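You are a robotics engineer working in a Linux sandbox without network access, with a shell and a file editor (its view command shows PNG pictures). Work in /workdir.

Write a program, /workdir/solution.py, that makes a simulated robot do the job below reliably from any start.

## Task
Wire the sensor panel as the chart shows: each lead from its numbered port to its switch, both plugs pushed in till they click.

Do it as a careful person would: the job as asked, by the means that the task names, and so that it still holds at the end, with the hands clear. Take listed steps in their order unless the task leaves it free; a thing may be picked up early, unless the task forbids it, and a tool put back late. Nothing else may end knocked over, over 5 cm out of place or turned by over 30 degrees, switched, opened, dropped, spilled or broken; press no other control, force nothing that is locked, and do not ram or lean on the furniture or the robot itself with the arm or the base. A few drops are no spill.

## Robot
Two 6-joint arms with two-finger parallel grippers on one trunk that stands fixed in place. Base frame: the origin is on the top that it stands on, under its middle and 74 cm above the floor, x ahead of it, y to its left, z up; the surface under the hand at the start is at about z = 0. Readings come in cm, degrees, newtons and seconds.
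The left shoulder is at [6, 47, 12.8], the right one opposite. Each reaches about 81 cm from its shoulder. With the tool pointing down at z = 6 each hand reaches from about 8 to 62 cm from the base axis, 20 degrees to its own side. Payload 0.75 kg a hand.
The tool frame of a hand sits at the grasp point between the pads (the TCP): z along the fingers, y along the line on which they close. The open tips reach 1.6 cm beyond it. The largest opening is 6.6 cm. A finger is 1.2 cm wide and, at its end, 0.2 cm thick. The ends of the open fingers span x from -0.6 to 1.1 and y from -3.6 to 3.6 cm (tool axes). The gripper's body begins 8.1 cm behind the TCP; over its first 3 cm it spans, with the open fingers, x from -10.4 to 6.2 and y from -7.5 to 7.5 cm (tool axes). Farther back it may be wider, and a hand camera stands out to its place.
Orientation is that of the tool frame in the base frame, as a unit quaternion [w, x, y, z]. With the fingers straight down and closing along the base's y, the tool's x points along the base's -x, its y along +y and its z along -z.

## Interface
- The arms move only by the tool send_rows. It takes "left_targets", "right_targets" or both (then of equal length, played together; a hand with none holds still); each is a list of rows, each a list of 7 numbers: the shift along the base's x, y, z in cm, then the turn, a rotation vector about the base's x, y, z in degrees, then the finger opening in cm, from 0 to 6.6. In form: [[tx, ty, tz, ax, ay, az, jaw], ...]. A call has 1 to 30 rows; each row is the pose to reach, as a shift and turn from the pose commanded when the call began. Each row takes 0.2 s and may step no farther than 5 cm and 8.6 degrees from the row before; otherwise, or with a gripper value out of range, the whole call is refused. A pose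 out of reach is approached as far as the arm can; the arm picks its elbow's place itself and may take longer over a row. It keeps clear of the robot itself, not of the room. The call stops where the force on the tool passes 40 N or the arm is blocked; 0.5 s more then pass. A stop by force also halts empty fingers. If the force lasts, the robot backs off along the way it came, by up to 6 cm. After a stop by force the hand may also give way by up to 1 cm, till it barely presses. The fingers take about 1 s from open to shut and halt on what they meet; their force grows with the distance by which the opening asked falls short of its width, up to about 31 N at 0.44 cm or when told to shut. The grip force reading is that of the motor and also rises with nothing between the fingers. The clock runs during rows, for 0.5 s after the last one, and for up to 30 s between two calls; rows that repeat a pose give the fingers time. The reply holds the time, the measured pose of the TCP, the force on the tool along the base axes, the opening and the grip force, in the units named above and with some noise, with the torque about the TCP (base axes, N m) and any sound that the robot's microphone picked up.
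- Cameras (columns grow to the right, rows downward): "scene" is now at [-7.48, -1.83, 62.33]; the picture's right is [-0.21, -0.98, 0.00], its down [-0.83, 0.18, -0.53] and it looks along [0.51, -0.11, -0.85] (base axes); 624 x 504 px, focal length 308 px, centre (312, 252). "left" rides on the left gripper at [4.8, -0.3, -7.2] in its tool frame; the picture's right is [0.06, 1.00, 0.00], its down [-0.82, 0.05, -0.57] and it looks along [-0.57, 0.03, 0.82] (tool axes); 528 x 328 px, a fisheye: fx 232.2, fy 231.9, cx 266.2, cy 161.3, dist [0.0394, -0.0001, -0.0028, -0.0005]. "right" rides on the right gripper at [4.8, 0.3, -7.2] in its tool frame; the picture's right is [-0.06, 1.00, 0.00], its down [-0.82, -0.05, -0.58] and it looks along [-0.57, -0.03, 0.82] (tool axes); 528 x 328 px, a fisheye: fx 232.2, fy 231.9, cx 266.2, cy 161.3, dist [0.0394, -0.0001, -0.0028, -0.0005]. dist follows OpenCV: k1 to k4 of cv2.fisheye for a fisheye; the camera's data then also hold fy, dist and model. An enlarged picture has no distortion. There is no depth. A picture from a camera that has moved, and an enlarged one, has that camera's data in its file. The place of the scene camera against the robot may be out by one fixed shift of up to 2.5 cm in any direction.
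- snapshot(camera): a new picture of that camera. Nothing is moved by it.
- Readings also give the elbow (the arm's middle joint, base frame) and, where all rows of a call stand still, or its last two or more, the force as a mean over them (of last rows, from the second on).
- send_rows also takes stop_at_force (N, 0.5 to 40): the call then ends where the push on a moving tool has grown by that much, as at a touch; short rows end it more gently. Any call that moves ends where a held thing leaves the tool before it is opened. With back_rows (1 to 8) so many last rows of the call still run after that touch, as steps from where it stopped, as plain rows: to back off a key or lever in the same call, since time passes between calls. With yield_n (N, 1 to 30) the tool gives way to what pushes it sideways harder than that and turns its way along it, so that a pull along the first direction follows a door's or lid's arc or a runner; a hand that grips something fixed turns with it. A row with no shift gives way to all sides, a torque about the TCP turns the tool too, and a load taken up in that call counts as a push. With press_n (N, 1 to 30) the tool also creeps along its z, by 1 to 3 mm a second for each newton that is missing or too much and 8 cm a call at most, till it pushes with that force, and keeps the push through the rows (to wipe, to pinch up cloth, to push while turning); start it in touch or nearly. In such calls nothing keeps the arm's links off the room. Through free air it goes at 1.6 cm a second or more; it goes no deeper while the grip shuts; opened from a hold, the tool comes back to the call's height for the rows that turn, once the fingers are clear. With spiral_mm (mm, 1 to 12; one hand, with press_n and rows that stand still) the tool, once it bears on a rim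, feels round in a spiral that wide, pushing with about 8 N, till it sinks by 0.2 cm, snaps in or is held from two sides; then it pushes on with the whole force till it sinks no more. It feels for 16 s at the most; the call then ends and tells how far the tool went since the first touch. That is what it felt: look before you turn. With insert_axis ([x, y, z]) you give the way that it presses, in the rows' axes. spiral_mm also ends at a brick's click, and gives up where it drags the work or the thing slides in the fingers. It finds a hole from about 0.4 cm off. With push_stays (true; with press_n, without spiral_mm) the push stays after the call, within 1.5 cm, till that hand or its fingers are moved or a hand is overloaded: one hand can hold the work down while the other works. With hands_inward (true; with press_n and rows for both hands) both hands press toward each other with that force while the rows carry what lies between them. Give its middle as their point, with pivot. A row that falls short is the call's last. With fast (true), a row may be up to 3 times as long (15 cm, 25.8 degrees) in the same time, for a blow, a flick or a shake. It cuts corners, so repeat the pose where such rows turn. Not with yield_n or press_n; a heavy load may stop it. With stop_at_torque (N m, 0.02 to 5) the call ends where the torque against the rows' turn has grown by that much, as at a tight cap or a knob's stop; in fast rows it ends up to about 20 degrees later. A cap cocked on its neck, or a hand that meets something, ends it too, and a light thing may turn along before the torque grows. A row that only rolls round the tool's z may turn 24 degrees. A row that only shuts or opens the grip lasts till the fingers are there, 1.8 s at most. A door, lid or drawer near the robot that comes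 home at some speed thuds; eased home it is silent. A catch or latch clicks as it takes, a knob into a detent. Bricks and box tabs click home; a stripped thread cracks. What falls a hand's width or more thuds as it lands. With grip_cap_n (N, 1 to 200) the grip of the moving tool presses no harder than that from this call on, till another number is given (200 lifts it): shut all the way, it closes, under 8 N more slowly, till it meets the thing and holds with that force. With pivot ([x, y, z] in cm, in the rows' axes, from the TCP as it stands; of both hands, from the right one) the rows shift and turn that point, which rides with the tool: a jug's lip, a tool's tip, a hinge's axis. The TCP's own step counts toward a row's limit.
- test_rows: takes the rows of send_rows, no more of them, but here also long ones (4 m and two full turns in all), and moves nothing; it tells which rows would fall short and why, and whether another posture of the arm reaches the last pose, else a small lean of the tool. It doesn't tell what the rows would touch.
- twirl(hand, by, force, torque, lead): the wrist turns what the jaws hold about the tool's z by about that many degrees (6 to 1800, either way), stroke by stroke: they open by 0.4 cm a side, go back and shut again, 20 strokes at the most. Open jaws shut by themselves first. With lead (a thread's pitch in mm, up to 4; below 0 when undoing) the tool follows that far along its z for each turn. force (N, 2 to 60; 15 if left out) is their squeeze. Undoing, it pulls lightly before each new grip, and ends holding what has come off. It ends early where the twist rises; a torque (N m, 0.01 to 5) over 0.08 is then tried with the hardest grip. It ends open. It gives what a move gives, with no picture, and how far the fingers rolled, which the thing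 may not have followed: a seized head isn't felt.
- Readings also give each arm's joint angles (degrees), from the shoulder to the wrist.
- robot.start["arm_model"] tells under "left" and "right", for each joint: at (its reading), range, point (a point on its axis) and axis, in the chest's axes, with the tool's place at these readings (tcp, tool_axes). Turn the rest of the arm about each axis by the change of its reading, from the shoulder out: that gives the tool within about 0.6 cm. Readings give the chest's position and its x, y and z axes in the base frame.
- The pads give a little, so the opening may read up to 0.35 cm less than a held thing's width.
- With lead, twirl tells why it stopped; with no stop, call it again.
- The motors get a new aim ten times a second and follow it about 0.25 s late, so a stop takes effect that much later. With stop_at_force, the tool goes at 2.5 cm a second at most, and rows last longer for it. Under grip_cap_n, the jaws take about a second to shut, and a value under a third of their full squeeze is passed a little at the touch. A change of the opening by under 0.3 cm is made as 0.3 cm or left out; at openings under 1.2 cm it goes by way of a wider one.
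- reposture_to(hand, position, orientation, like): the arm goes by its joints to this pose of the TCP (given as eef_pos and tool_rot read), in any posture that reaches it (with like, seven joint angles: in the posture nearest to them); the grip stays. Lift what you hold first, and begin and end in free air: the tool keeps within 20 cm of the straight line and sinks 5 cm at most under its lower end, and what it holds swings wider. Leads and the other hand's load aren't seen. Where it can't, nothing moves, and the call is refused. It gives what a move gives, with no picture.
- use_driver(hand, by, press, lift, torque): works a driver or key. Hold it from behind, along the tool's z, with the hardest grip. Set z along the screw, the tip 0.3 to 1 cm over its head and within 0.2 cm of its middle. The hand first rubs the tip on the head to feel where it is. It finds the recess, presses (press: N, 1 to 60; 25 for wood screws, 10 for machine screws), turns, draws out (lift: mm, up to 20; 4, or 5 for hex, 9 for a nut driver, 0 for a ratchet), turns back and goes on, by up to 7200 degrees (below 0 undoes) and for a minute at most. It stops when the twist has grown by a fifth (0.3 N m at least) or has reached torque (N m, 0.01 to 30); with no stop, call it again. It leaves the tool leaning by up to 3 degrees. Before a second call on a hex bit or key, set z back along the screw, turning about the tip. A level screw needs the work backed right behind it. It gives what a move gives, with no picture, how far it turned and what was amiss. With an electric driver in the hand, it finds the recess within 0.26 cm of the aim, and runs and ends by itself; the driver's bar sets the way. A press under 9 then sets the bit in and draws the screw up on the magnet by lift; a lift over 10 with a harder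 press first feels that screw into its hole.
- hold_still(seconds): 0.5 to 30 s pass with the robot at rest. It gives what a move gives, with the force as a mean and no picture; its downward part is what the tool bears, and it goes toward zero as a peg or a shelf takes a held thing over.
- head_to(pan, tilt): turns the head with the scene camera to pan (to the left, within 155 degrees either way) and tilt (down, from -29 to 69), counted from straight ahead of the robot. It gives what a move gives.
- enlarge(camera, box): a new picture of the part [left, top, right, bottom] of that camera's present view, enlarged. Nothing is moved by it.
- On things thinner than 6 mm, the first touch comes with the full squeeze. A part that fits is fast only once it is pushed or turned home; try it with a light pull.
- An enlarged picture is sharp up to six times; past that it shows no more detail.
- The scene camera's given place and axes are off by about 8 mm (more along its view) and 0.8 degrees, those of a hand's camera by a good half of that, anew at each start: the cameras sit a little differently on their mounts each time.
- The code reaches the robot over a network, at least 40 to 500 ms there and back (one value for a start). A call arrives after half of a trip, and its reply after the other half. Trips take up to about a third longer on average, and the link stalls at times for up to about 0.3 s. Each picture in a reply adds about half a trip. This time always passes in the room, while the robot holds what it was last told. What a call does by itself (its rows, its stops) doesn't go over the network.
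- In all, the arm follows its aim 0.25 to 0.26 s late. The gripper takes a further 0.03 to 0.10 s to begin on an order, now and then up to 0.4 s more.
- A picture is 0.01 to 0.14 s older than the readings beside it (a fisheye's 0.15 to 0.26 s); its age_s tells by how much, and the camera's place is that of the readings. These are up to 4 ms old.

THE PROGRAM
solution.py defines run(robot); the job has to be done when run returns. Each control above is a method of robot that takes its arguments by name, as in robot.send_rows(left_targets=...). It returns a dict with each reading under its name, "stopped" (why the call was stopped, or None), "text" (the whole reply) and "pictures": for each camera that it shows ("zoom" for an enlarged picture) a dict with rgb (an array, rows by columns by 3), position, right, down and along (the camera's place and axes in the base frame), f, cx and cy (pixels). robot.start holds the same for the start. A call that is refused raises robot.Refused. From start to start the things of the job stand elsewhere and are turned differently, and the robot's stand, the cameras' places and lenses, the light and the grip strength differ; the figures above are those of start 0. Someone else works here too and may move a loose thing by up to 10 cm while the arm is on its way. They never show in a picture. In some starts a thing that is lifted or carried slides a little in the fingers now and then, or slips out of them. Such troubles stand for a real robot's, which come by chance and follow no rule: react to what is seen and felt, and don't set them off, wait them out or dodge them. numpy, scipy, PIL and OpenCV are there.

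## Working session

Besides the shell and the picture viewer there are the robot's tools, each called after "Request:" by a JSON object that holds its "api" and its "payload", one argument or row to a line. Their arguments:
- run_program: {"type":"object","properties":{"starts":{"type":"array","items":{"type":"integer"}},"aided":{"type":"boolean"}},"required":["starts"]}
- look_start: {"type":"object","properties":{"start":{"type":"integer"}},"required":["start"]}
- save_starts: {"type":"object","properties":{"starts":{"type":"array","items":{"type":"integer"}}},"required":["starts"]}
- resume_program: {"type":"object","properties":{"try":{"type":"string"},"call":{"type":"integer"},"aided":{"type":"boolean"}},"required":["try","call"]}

Start 0 reads:
t: 0.0
left_eef_pos: [39.63, 46.97, 26.17]
left_tool_rot: [-0.007, 0.0, 1.0, 0.001]
left_force: [1.2, -0.7, -0.2]
left_moment: [0.03, 0.02, 0.01]
left_gripper_width: 6.6
left_finger_force: 0.0
left_joint angles: [0.1, -3.5, 0.0, 87.8, -0.1, 96.7, 0.1]
left_elbow: [10.11, 47.02, 43.1]
right_eef_pos: [39.94, -44.91, 26.76]
right_tool_rot: [-0.007, -0.001, 1.0, 0.0]
right_force: [0.6, 0.5, 0.1]
right_moment: [0.04, -0.01, 0.01]
right_gripper_width: 6.6
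right_finger_force: 0.1
right_joint angles: [3.5, -2.8, 0.0, 85.8, 0.0, 97.8, 3.4]
right_elbow: [10.51, -46.69, 43.08]
chest position: [0.01, 0.0, 12.79]
chest axes: [[1.0, 0.0, 0.0], [0.0, 1.0, 0.0], [0.0, 0.0, 1.0]]
head pan, tilt: [-12.2, 58.3]
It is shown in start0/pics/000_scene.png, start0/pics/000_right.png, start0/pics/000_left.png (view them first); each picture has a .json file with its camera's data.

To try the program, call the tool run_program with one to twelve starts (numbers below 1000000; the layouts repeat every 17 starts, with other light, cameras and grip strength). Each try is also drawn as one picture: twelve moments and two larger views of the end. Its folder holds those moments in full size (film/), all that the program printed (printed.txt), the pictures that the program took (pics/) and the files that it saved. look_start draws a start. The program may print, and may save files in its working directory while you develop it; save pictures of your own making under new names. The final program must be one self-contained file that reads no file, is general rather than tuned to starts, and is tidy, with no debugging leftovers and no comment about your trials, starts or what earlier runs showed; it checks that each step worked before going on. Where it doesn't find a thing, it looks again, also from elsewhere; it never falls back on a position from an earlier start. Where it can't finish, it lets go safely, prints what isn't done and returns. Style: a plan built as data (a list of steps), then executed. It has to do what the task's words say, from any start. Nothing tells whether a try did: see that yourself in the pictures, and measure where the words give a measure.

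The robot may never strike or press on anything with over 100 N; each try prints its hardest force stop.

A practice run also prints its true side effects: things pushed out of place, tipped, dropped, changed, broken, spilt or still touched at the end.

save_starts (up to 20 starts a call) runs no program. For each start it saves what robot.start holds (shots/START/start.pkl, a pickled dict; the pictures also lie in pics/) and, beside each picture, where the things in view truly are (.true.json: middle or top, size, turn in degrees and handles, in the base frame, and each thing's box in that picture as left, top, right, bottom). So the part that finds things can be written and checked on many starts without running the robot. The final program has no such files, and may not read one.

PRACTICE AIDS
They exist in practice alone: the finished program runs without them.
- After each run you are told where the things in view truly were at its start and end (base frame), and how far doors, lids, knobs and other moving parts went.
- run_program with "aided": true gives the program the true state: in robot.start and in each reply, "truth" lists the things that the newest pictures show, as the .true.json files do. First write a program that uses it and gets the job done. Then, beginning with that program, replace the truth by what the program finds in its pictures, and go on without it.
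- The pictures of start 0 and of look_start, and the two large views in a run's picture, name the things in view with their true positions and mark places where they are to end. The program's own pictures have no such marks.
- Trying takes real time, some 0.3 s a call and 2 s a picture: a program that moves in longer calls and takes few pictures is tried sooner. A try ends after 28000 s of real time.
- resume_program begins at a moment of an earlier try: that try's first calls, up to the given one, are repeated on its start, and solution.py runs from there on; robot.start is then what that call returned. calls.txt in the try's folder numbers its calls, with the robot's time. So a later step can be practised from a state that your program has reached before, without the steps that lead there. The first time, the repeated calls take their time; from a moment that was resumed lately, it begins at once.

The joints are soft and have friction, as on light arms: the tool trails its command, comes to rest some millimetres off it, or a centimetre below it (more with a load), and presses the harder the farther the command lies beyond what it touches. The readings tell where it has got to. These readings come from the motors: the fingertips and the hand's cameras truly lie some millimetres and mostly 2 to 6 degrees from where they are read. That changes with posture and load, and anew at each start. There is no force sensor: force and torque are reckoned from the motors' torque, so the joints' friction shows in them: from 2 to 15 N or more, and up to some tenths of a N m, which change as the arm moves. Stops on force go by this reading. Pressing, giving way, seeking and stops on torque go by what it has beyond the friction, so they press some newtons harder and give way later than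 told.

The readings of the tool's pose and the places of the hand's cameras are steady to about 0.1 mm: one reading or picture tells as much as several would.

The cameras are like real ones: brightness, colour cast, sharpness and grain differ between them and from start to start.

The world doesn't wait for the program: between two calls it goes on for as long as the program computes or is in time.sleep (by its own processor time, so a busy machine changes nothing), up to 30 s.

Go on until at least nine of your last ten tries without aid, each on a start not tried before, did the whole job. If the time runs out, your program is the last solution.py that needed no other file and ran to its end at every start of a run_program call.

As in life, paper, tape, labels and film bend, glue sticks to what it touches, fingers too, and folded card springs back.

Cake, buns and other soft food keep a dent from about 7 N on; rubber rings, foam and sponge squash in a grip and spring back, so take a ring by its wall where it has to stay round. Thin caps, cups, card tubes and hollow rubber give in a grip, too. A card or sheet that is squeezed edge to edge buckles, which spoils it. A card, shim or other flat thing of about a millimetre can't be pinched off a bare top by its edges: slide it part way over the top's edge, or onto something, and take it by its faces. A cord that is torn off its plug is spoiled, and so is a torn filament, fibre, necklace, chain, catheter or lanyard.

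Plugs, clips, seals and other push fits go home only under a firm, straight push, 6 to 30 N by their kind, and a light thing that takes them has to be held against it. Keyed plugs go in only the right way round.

```bash
cd /workdir; ls -laR . | head -50; cat start0/pics/*.json; nproc; free -g; python3 -V; pip list 2>/dev/null
```

```text
.:
total 16
drwxr-xr-x  4 agent agent 4096 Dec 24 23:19 .
drwxr-xr-x 22 root  root  4096 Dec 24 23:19 ..
drwxr-xr-x  2 agent agent 4096 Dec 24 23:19 pics
drwxr-xr-x  3 agent agent 4096 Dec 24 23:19 start0

./pics:
total 8
drwxr-xr-x 2 agent agent 4096 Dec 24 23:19 .
drwxr-xr-x 4 agent agent 4096 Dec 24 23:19 ..

./start0:
total 12
drwxr-xr-x 3 agent agent 4096 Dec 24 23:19 .
drwxr-xr-x 4 agent agent 4096 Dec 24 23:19 ..
drwxr-xr-x 2 agent agent 4096 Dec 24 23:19 pics

./start0/pics:
total 860
drwxr-xr-x 2 agent agent   4096 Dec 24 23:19 .
drwxr-xr-x 3 agent agent   4096 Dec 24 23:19 ..
-rw-r--r-- 1 agent agent    272 Jan  1  1970 000_left.json
-rw-r--r-- 1 agent agent 193908 Jan  1  1970 000_left.png
-rw-r--r-- 1 agent agent    276 Jan  1  1970 000_right.json
-rw-r--r-- 1 agent agent 215407 Jan  1  1970 000_right.png
-rw-r--r-- 1 agent agent    193 Jan  1  1970 000_scene.json
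-rw-r--r-- 1 agent agent 445961 Jan  1  1970 000_scene.png
{"position": [34.98, 46.55, 33.34], "right": [-0.0589, 0.9982, 0.0024], "down": [0.8253, 0.0474, 0.5627], "along": [0.5616, 0.035, -0.8267], "f": 232.2, "cx": 266.2, "cy": 161.3, "fy": 231.9, "dist": [0.0394, -0.0001, -0.0028, -0.0005], "model": "fisheye", "age_s": 0.255}{"position": [35.16, -44.69, 33.89], "right": [0.0588, 0.9983, -0.0013], "down": [0.8247, -0.0478, 0.5635], "along": [0.5624, -0.0342, -0.8261], "f": 232.2, "cx": 266.2, "cy": 161.3, "fy": 231.9, "dist": [0.0394, -0.0001, -0.0028, -0.0005], "model": "fisheye", "age_s": 0.184}{"position": [-7.48, -1.83, 62.33], "right": [-0.2108, -0.9775, 0.0], "down": [-0.832, 0.1794, -0.525], "along": [0.5132, -0.1107, -0.8511], "f": 307.5, "cx": 312.0, "cy": 252.0, "age_s": 0.09}2
               total        used        free      shared  buff/cache   available
Mem:               3           0           3           0           0           3
Swap:              0           0           0
Python 3.13.15
```

View /workdir/start0/pics/000_scene.png

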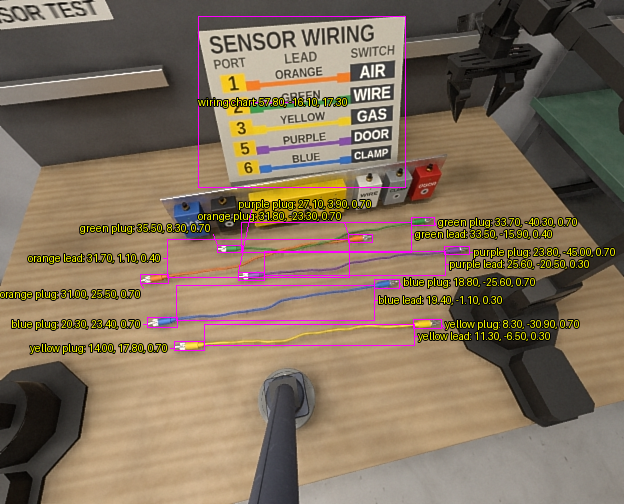

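View /workdir/start0/pics/000_right.png

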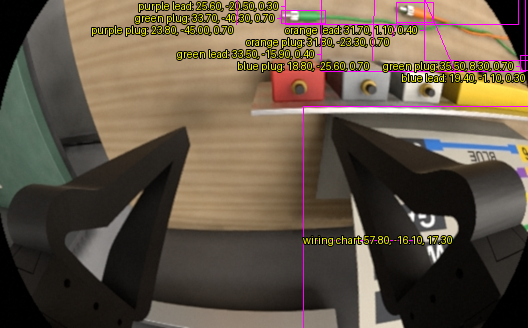

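View /workdir/start0/pics/000_left.png

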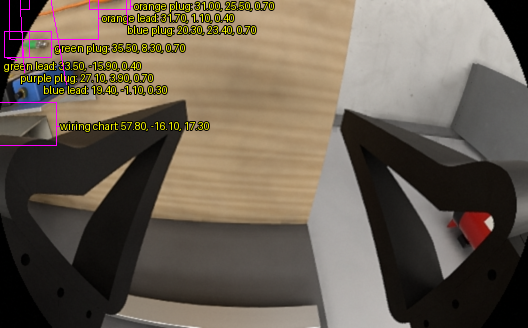

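Request:
{"api": "save_starts", "payload": {
  "starts": [0,1,2,3,4,5,6,7,8,9,10,11,12,13,14,15,16]
}}

```text
shots/0: start.pkl, pics/000_scene.true.json, pics/000_right.true.json, pics/000_left.true.json
shots/1: start.pkl, pics/000_scene.true.json, pics/000_right.true.json, pics/000_left.true.json
shots/2: start.pkl, pics/000_scene.true.json, pics/000_right.true.json, pics/000_left.true.json
shots/3: start.pkl, pics/000_scene.true.json, pics/000_right.true.json, pics/000_left.true.json
shots/4: start.pkl, pics/000_scene.true.json, pics/000_right.true.json, pics/000_left.true.json
shots/5: start.pkl, pics/000_scene.true.json, pics/000_right.true.json, pics/000_left.true.json
shots/6: start.pkl, pics/000_scene.true.json, pics/000_right.true.json, pics/000_left.true.json
shots/7: start.pkl, pics/000_scene.true.json, pics/000_right.true.json, pics/000_left.true.json
shots/8: start.pkl, pics/000_scene.true.json, pics/000_right.true.json, pics/000_left.true.json
shots/9: start.pkl, pics/000_scene.true.json, pics/000_right.true.json, pics/000_left.true.json
shots/10: start.pkl, pics/000_scene.true.json, pics/000_right.true.json, pics/000_left.true.json
shots/11: start.pkl, pics/000_scene.true.json, pics/000_right.true.json, pics/000_left.true.json
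shots/12: start.pkl, pics/000_scene.true.json, pics/000_right.true.json, pics/000_left.true.json
shots/13: start.pkl, pics/000_scene.true.json, pics/000_right.true.json, pics/000_left.true.json
shots/14: start.pkl, pics/000_scene.true.json, pics/000_right.true.json, pics/000_left.true.json
shots/15: start.pkl, pics/000_scene.true.json, pics/000_right.true.json, pics/000_left.true.json
shots/16: start.pkl, pics/000_scene.true.json, pics/000_right.true.json, pics/000_left.true.json
```

```bash
cd /workdir; mkdir -p v; python3 -c "
from PIL import Image
for k,(a,b) in enumerate([(0,6),(6,12),(12,17)]):
    W=Image.new('RGB',(624*3,504*2))
    for i,s in enumerate(range(a,b)):
        W.paste(Image.open(f'shots/{s}/pics/000_scene.png'),((i%3)*624,(i//3)*504))
    W.save(f'v/m{k}.png')
"
```

```text
(no output)
```

View /workdir/v/m0.png

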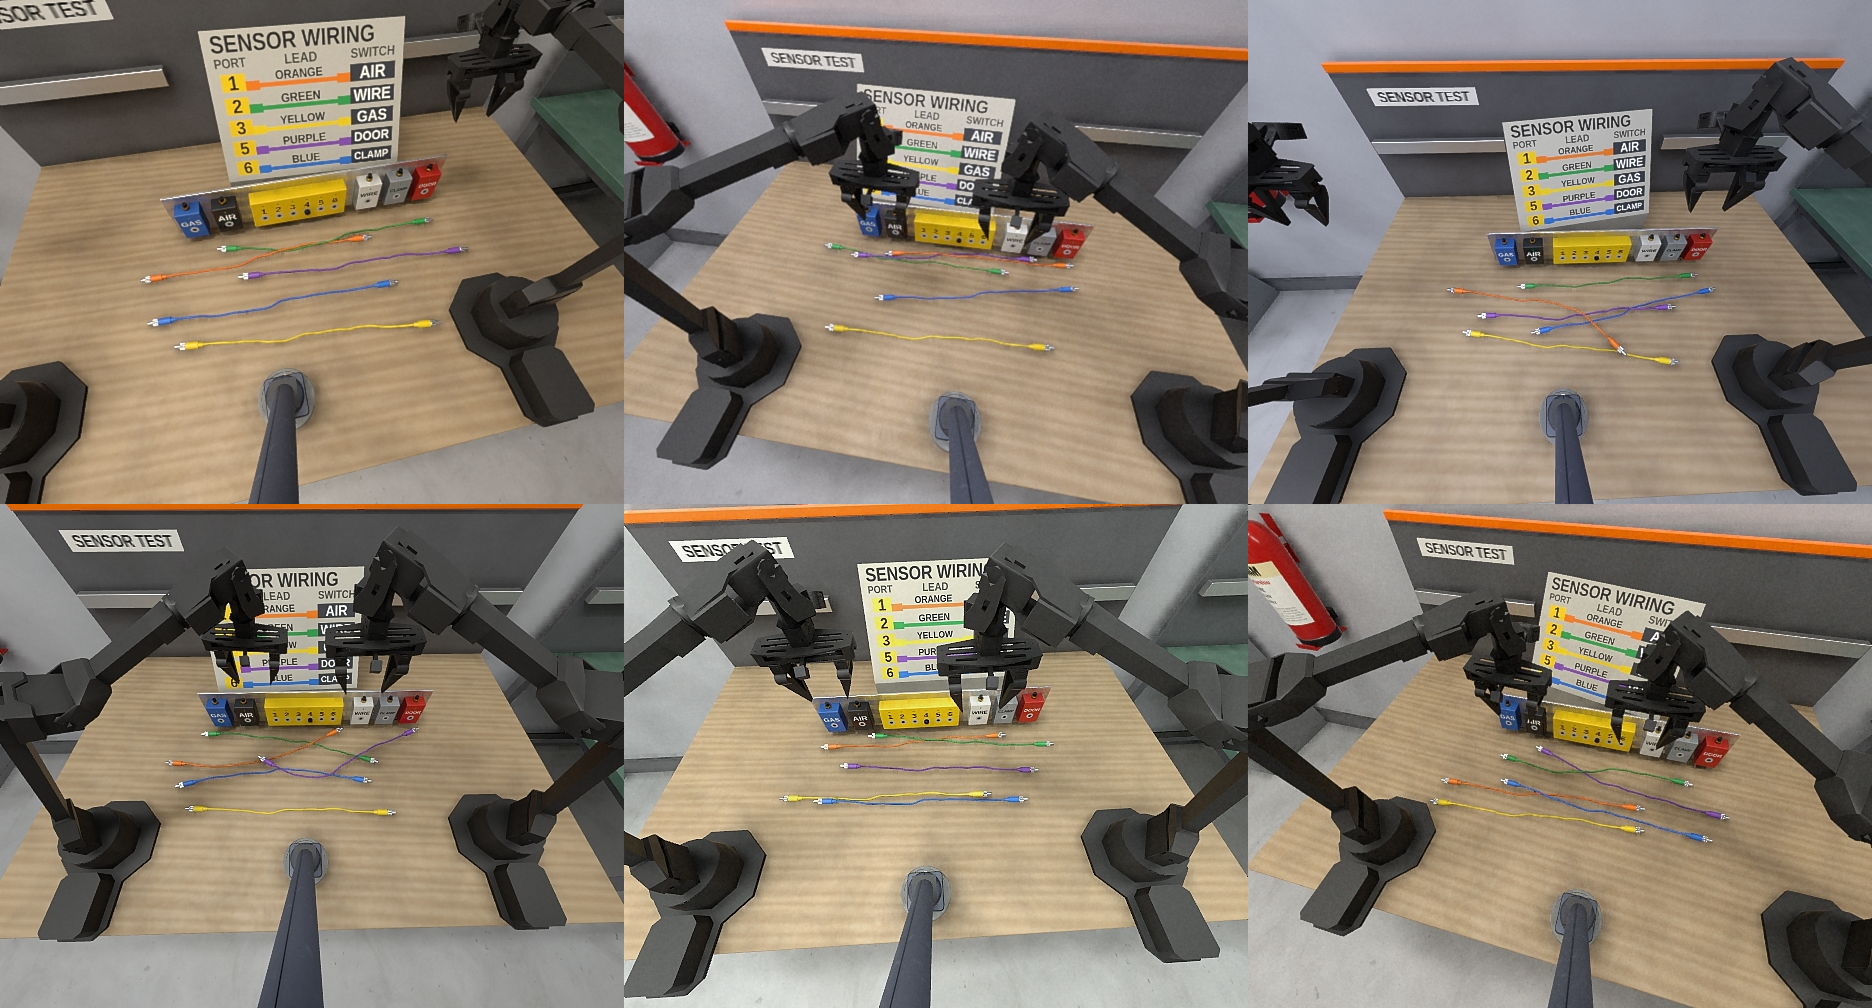

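View /workdir/v/m1.png

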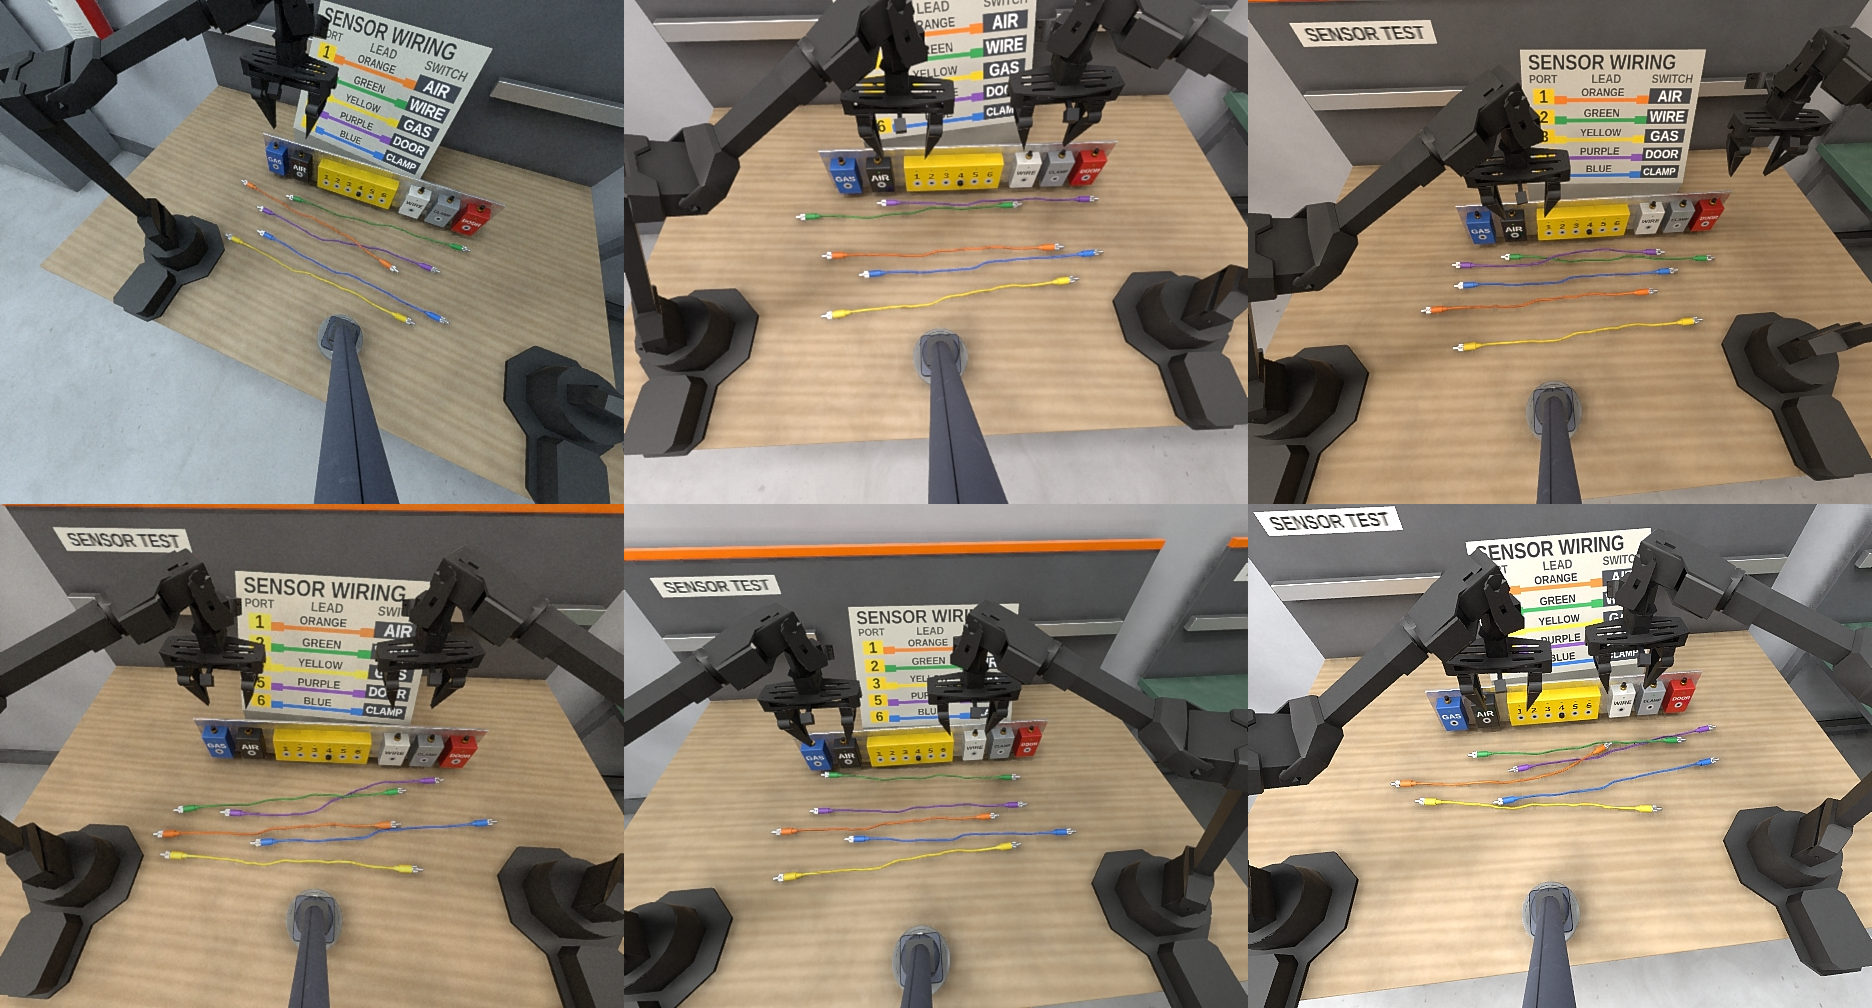

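View /workdir/v/m2.png

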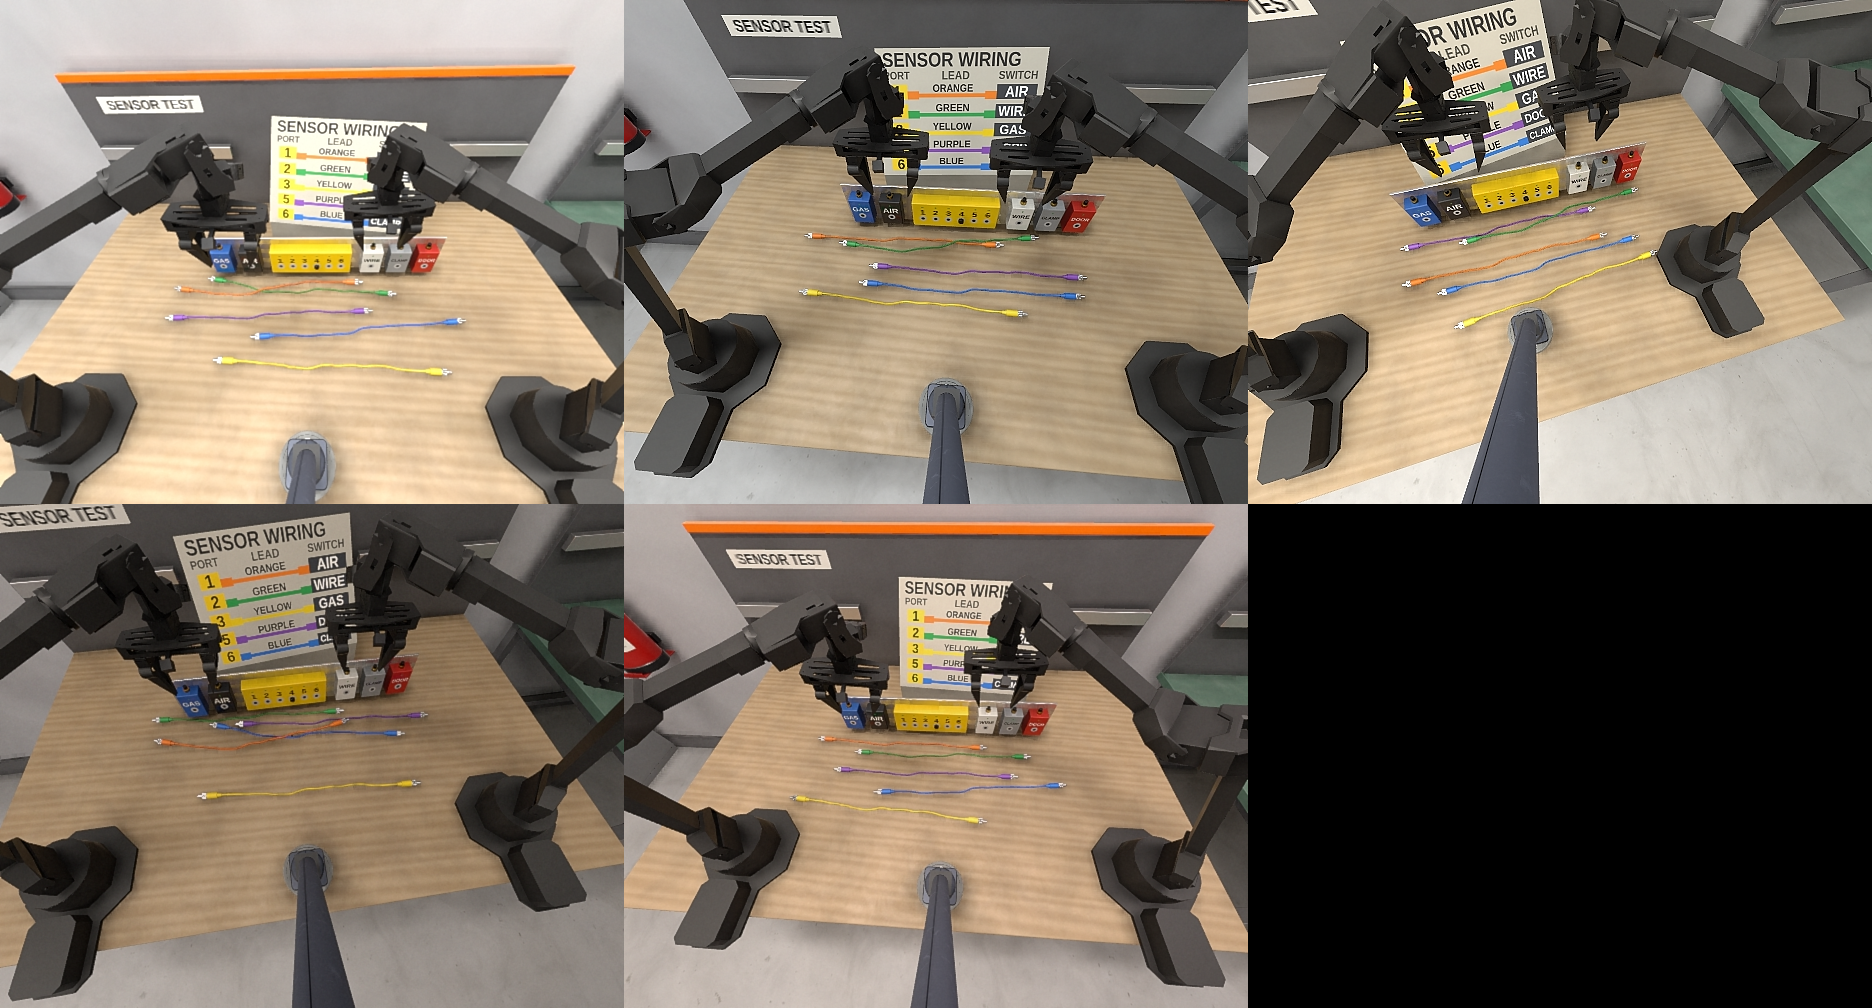

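```bash
cd /workdir; cat > solution.py <<'E'
import numpy as np, time
def run(robot):
    r=robot.enlarge(camera="scene",box=[150,150,310,250]); print(r['text']); print({k:(v if k!='rgb' else v.shape) for k,v in r['pictures']['zoom'].items()})
    r=robot.enlarge(camera="scene",box=[300,140,460,240])
    r=robot.enlarge(camera="scene",box=[130,295,210,360])
    r=robot.enlarge(camera="scene",box=[440,0,560,130])
    r=robot.send_rows(left_targets=[[-1*i,-2*i,-i,0,0,0,6.6] for i in range(1,16)])
    print(r['text']); print(r.keys()); print(r['pictures'].keys())
    r=robot.snapshot(camera="left"); print(r['text'])
    r=robot.enlarge(camera="left",box=[164,64,364,264]); print({k:(v if k!='rgb' else v.shape) for k,v in r['pictures']['zoom'].items()})
    r=robot.test_rows(left_targets=[[0,0,0,0,-40,0,6.6],[50,0,0,0,-40,0,6.6]]); print(r)
    r=robot.send_rows(left_targets=[[0,0,0,0,-4*i,0,1.5] for i in range(1,11)]); print(r['text'])
    r=robot.head_to(pan=0,tilt=50); print(r['text'],r['pictures'].keys())
    r=robot.hold_still(seconds=0.5); print(r['text'],r['pictures'].keys())
    r=robot.snapshot(camera="left"); print(r['text'])
    print(r.get('truth'))
E
```

```text
(no output)
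```

Request:
{"api": "run_program", "payload": {
  "starts": [0],
  "aided": true
}}

```text
start 0: the program ran to its end; ended at 12 s after 12 calls; force stops 0; side effects: none; picture: runs/002_start0/film.png
truly, at the start (base frame, cm): orange lead middle [31.7, 1.1, 0.4]; orange plug middle [31.0, 25.5, 0.7], turned 3.0 degrees; orange plug middle [31.8, -23.3, 0.7], turned 173.0 degrees; green lead middle [33.5, -15.9, 0.4]; green plug middle [35.5, 8.3, 0.7], turned 167.0 degrees; green plug middle [33.7, -40.3, 0.7], turned 1.0 degrees; yellow lead middle [11.3, -6.5, 0.3]; yellow plug middle [14.0, 17.8, 0.7], turned -3.0 degrees; yellow plug middle [8.3, -30.9, 0.7], turned 170.0 degrees; purple lead middle [25.6, -20.5, 0.3]; purple plug middle [27.1, 3.9, 0.7], turned 0.0 degrees; purple plug middle [23.8, -45.0, 0.7], turned 173.0 degrees; blue lead middle [19.4, -1.1, 0.3]; blue plug middle [20.3, 23.4, 0.7], turned 175.0 degrees; blue plug middle [18.8, -25.6, 0.7], turned 2.0 degrees; wiring chart middle [57.8, -16.1, 17.3], turned -93.0 degrees
truly, at the end (base frame, cm): orange lead middle [31.7, 1.1, 0.4]; orange plug middle [31.0, 25.5, 0.7], turned 3.0 degrees; orange plug middle [31.8, -23.3, 0.7], turned 173.0 degrees; green lead middle [33.5, -15.9, 0.4]; green plug middle [35.5, 8.3, 0.7], turned 167.0 degrees; green plug middle [33.7, -40.3, 0.7], turned 1.0 degrees; yellow lead middle [11.3, -6.5, 0.3]; yellow plug middle [14.0, 17.8, 0.7], turned -3.0 degrees; yellow plug middle [8.3, -30.9, 0.7], turned 170.0 degrees; purple lead middle [25.6, -20.5, 0.3]; purple plug middle [27.1, 3.9, 0.7], turned 0.0 degrees; purple plug middle [23.8, -45.0, 0.7], turned 173.0 degrees; blue lead middle [19.4, -1.1, 0.3];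 blue plug middle [20.3, 23.4, 0.7], turned 175.0 degrees; blue plug middle [18.8, -25.6, 0.7], turned 2.0 degrees; wiring chart middle [57.8, -16.1, 17.3], turned -93.0 degrees
6
right_finger_force: 0.1
right_joint angles: [3.5, -2.8, 0.0, 85.9, 0.1, 97.7, 3.4]
right_elbow: [10.51, -46.69, 43.08]
chest position: [0.01, 0.0, 12.79]
chest axes: [[1.0, 0.0, 0.0], [0.0, 1.0, 0.0], [0.0, 0.0, 1.0]]
head pan, tilt: [0.0, 50.0] dict_keys([])
taken
[{'name': 'orange lead', 'centre': [31.7, 1.1, 0.4], 'corners': [[30.9, 22.8, 0.7], [32.0, -20.6, 0.7], [32.0, -20.6, 0.7], [30.9, 22.8, 0.7]], 'top_z': 0.7}, {'name': 'orange plug', 'centre': [31.0, 25.5, 0.7], 'size': [1.5, 1.5, 5.8], 'yaw': 3.0, 'tilt': 91, 'foot_top_z': [-0.2, 1.6]}, {'name': 'orange plug', 'centre': [31.8, -23.3, 0.7], 'size': [1.5, 1.5, 5.8], 'yaw': 173.0, 'tilt': 91, 'foot_top_z': [-0.2, 1.6]}, {'name': 'green lead', 'centre': [33.5, -15.9, 0.4], 'corners': [[35.0, 5.6, 0.7], [33.8, -37.6, 0.7], [33.8, -37.6, 0.7], [35.0, 5.6, 0.7]], 'top_z': 0.8}, {'name': 'green plug', 'centre': [35.5, 8.3, 0.7], 'size': [1.5, 1.5, 5.8], 'yaw': 167.0, 'tilt': 91, 'foot_top_z': [-0.2, 1.6]}, {'name': 'green plug', 'centre': [33.7, -40.3, 0.7], 'size': [1.5, 1.5, 5.8], 'yaw': 1.0, 'tilt': 91, 'foot_top_z': [-0.2, 1.6]}, {'name': 'yellow lead', 'centre': [11.3, -6.5, 0.3], 'corners': [[8.6, -28.2, 0.7], [8.6, -28.2, 0.7], [13.7, 15.1, 0.7], [13.7, 15.1, 0.7]], 'top_z': 0.7}, {'name': 'yellow plug', 'centre': [14.0, 17.8, 0.7], 'size': [1.5, 1.5, 5.8], 'yaw': -3.0, 'tilt': 91, 'foot_top_z': [-0.2, 1.6]}, {'name': 'yellow plug', 'centre': [8.3, -30.9, 0.7], 'size': [1.5, 1.5, 5.8], 'yaw': 170.0, 'tilt': 91, 'foot_top_z': [-0.2, 1.6]}, {'name': 'purple lead', 'centre': [25.6, -20.5, 0.3], 'corners': [[23.9, -42.3, 0.7], [23.9, -42.3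, 0.7], [27.0, 1.2, 0.7], [27.0, 1.2, 0.7]], 'top_z': 0.7}, {'name': 'purple plug', 'centre': [27.1, 3.9, 0.7], 'size': [1.5, 1.5, 5.8], 'yaw': 0.0, 'tilt': 91, 'foot_top_z': [-0.2, 1.6]}, {'name': 'purple plug', 'centre': [23.8, -45.0, 0.7], 'size': [1.5, 1.5, 5.8], 'yaw': 173.0, 'tilt': 91, 'foot_top_z': [-0.2, 1.6]}, {'name': 'blue lead', 'centre': [19.4, -1.1, 0.3], 'corners': [[20.2, 20.7, 0.7], [18.9, -22.9, 0.7], [18.9, -22.9, 0.7], [20.2, 20.7, 0.7]], 'top_z': 0.7}, {'name': 'blue plug', 'centre': [20.3, 23.4, 0.7], 'size': [1.5, 1.5, 5.8], 'yaw': 175.0, 'tilt': 91, 'foot_top_z': [-0.2, 1.6]}, {'name': 'blue plug', 'centre': [18.8, -25.6, 0.7], 'size': [1.5, 1.5, 5.8], 'yaw': 2.0, 'tilt': 91, 'foot_top_z': [-0.2, 1.6]}, {'name': 'wiring chart', 'centre': [57.8, -16.1, 17.3], 'size': [42.0, 19.3, 34.5], 'yaw': -93.0, 'tilt': 0, 'foot_top_z': [0.0, 34.5]}]
```

```bash
cd /workdir; ls -R runs/002_start0; grep -v "^chest\|^right_\|elbow" runs/002_start0/printed.txt | cut -c1-600 | head -70; cat runs/002_start0/calls.txt | cut -c1-200
```

```text
runs/002_start0:
calls.txt
film
film.png
pics
printed.txt
solution.py

runs/002_start0/film:
00_0s.png
01_0s.png
02_5s.png
03_5s.png
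04_5s.png
05_5s.png
06_10s.png
07_10s.png
08_10s.png
09_10s.png
10_12s.png
11_12s.png

runs/002_start0/pics:
000_left.json
000_left.png
000_right.json
000_right.png
000_scene.json
000_scene.png
001_zoom.json
001_zoom.png
002_zoom.json
002_zoom.png
003_zoom.json
003_zoom.png
004_zoom.json
004_zoom.png
007_left.json
007_left.png
008_zoom.json
008_zoom.png
014_left.json
014_left.png
3.90 times; it has an f, cx and cy of its own
{'position': array([-7.48, -1.83, 62.33]), 'right': array([-0.2108, -0.9775,  0.    ]), 'down': array([-0.832 ,  0.1794, -0.525 ]), 'along': array([ 0.5132, -0.1107, -0.8511]), 'f': 1199.1, 'cx': 631.8, 'cy': 454.8, 'age_s': 0.096, 'rgb': (504, 624, 3)}
t: 5.1
left_eef_pos: [24.33, 17.52, 11.22]
left_tool_rot: [-0.005, 0.0, 1.0, 0.008]
left_force: [-3.1, 4.5, -0.4]
left_moment: [0.1, 0.13, 0.03]
left_gripper_width: 6.6
left_finger_force: 0.0
left_joint angles: [58.1, 2.6, 0.0, 109.5, 0.1, 69.0, 58.0]
left joints allow a turn about the tool's z of: [230.0, -110.0]
head pan, tilt: [-12.2, 58.3]
dict_keys([])
taken
{'position': array([19.66, 16.97, 18.34]), 'right': array([-0.0595,  0.9981,  0.0151]), 'down': array([0.823 , 0.0405, 0.5666]), 'along': array([ 0.5649,  0.0461, -0.8239]), 'f': 542.6, 'cx': 270.4, 'cy': 255.8, 'age_s': 0.247, 'rgb': (528, 528, 3)}
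{'stopped': None, 'text': 'left hand would fall short: row 2 (row 2: the arm is stretched; short by 5.1 cm and 0.0 degrees; no clear posture reaches the last pose from here)', 'left hand would fall short': 'row 2 (row 2: the arm is stretched; short by 5.1 cm and 0.0 degrees; no clear posture reaches the last pose from here)', 'truth': [{'name': 'orange lead', 'centre': [31.7, 1.1, 0.4], 'corners': [[30.9, 22.8, 0.7], [32.0, -20.6, 0.7], [32.0, -20.6, 0.7], [30.9, 22.8, 0.7]], 'top_z': 0.7}, {'name': 'orange plug', 'centre': [31.0, 25.5, 0.7], 'size': [1.5, 1.5, 5.8], 'yaw': 3.0, 'tilt': 91, 'f
t: 8.9
left_eef_pos: [24.61, 16.97, 11.43]
left_tool_rot: [0.339, 0.0, 0.941, 0.002]
left_force: [1.2, -1.4, 1.6]
left_moment: [-0.14, 0.08, -0.11]
left_gripper_width: 1.46
left_finger_force: 0.0
left_joint angles: [78.9, -1.1, 0.0, 123.6, -46.8, 59.1, 104.5]
left joints allow a turn about the tool's z of: [280.0, -70.0]
head pan, tilt: [-12.2, 58.3]
t: 10.3
left_eef_pos: [24.6, 16.96, 11.45]
left_tool_rot: [0.34, -0.001, 0.94, 0.002]
left_force: [0.4, -0.8, 0.6]
left_moment: [-0.15, 0.11, -0.12]
left_gripper_width: 1.46
left_finger_force: 0.0
left_joint angles: [79.0, -1.1, 0.0, 123.6, -47.1, 59.2, 104.9]
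head pan, tilt: [0.0, 50.0] dict_keys([])
t: 11.5
left_eef_pos: [24.6, 16.98, 11.43]
left_tool_rot: [0.34, -0.001, 0.94, 0.003]
left_force: [-0.3, -1.2, 1.8]
left_mean force: [0.66, -0.43, 1.43]
left_moment: [-0.12, 0.13, -0.06]
left_gripper_width: 1.46
left_finger_force: 0.1
left_joint angles: [79.0, -1.1, 0.0, 123.6, -47.1, 59.2, 104.9]
head pan, tilt: [0.0, 50.0] dict_keys([])
taken
[{'name': 'orange lead', 'centre': [31.7, 1.1, 0.4], 'corners': [[30.9, 22.8, 0.7], [32.0, -20.6, 0.7], [32.0, -20.6, 0.7], [30.9, 22.8, 0.7]], 'top_z': 0.7}, {'name': 'orange plug', 'centre': [31.0, 25.5, 0.7], 'size': [1.5, 1.5, 5.8], 'yaw': 3.0, 'tilt': 91, 'foot_top_z': [-0.2, 1.6]}, {'name': 'orange plug', 'centre': [31.8, -23.3, 0.7], 'size': [1.5, 1.5, 5.8], 'yaw': 173.0, 'tilt': 91, 'foot_top_z': [-0.2, 1.6]}, {'name': 'green lead', 'centre': [33.5, -15.9, 0.4], 'corners': [[35.0, 5.6, 0.7], [33.8, -37.6, 0.7], [33.8, -37.6, 0.7], [35.0, 5.6, 0.7]], 'top_z': 0.8}, {'name': 'green plug'
1 0.1 s enlarge
2 0.5 s enlarge
3 0.8 s enlarge
4 1.2 s enlarge
5 5.1 s send_rows
6 5.3 s snapshot
7 5.7 s enlarge
8 6.0 s test_rows
9 8.9 s send_rows
10 10.3 s head_to
11 11.5 s hold_still
12 11.8 s snapshot
```

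```bash
cd /workdir; cat > mont.py <<'E'
import sys
from PIL import Image
# usage: mont.py out cols scale files...
out,cols,sc=sys.argv[1],int(sys.argv[2]),float(sys.argv[3]); fs=sys.argv[4:]
ims=[Image.open(f).convert('RGB') for f in fs]
ims=[i.resize((int(i.width*sc),int(i.height*sc)),Image.LANCZOS) if sc!=1 else i for i in ims]
w=max(i.width for i in ims); h=max(i.height for i in ims)
W=Image.new('RGB',(w*min(cols,len(ims)),h*((len(ims)+cols-1)//cols)))
from PIL import ImageDraw
d=ImageDraw.Draw(W)
for k,i in enumerate(ims):
    W.paste(i,((k%cols)*w,(k//cols)*h)); d.text(((k%cols)*w+3,(k//cols)*h+3),fs[k].split('/')[-1][:-4],fill=(255,0,255))
W.save(out)
E
p=runs/002_start0/pics; python3 mont.py v/a.png 3 1 $p/00[1-4]_zoom.png $p/007_left.png $p/008_zoom.png $p/014_left.png
```

```text
(no output)
```

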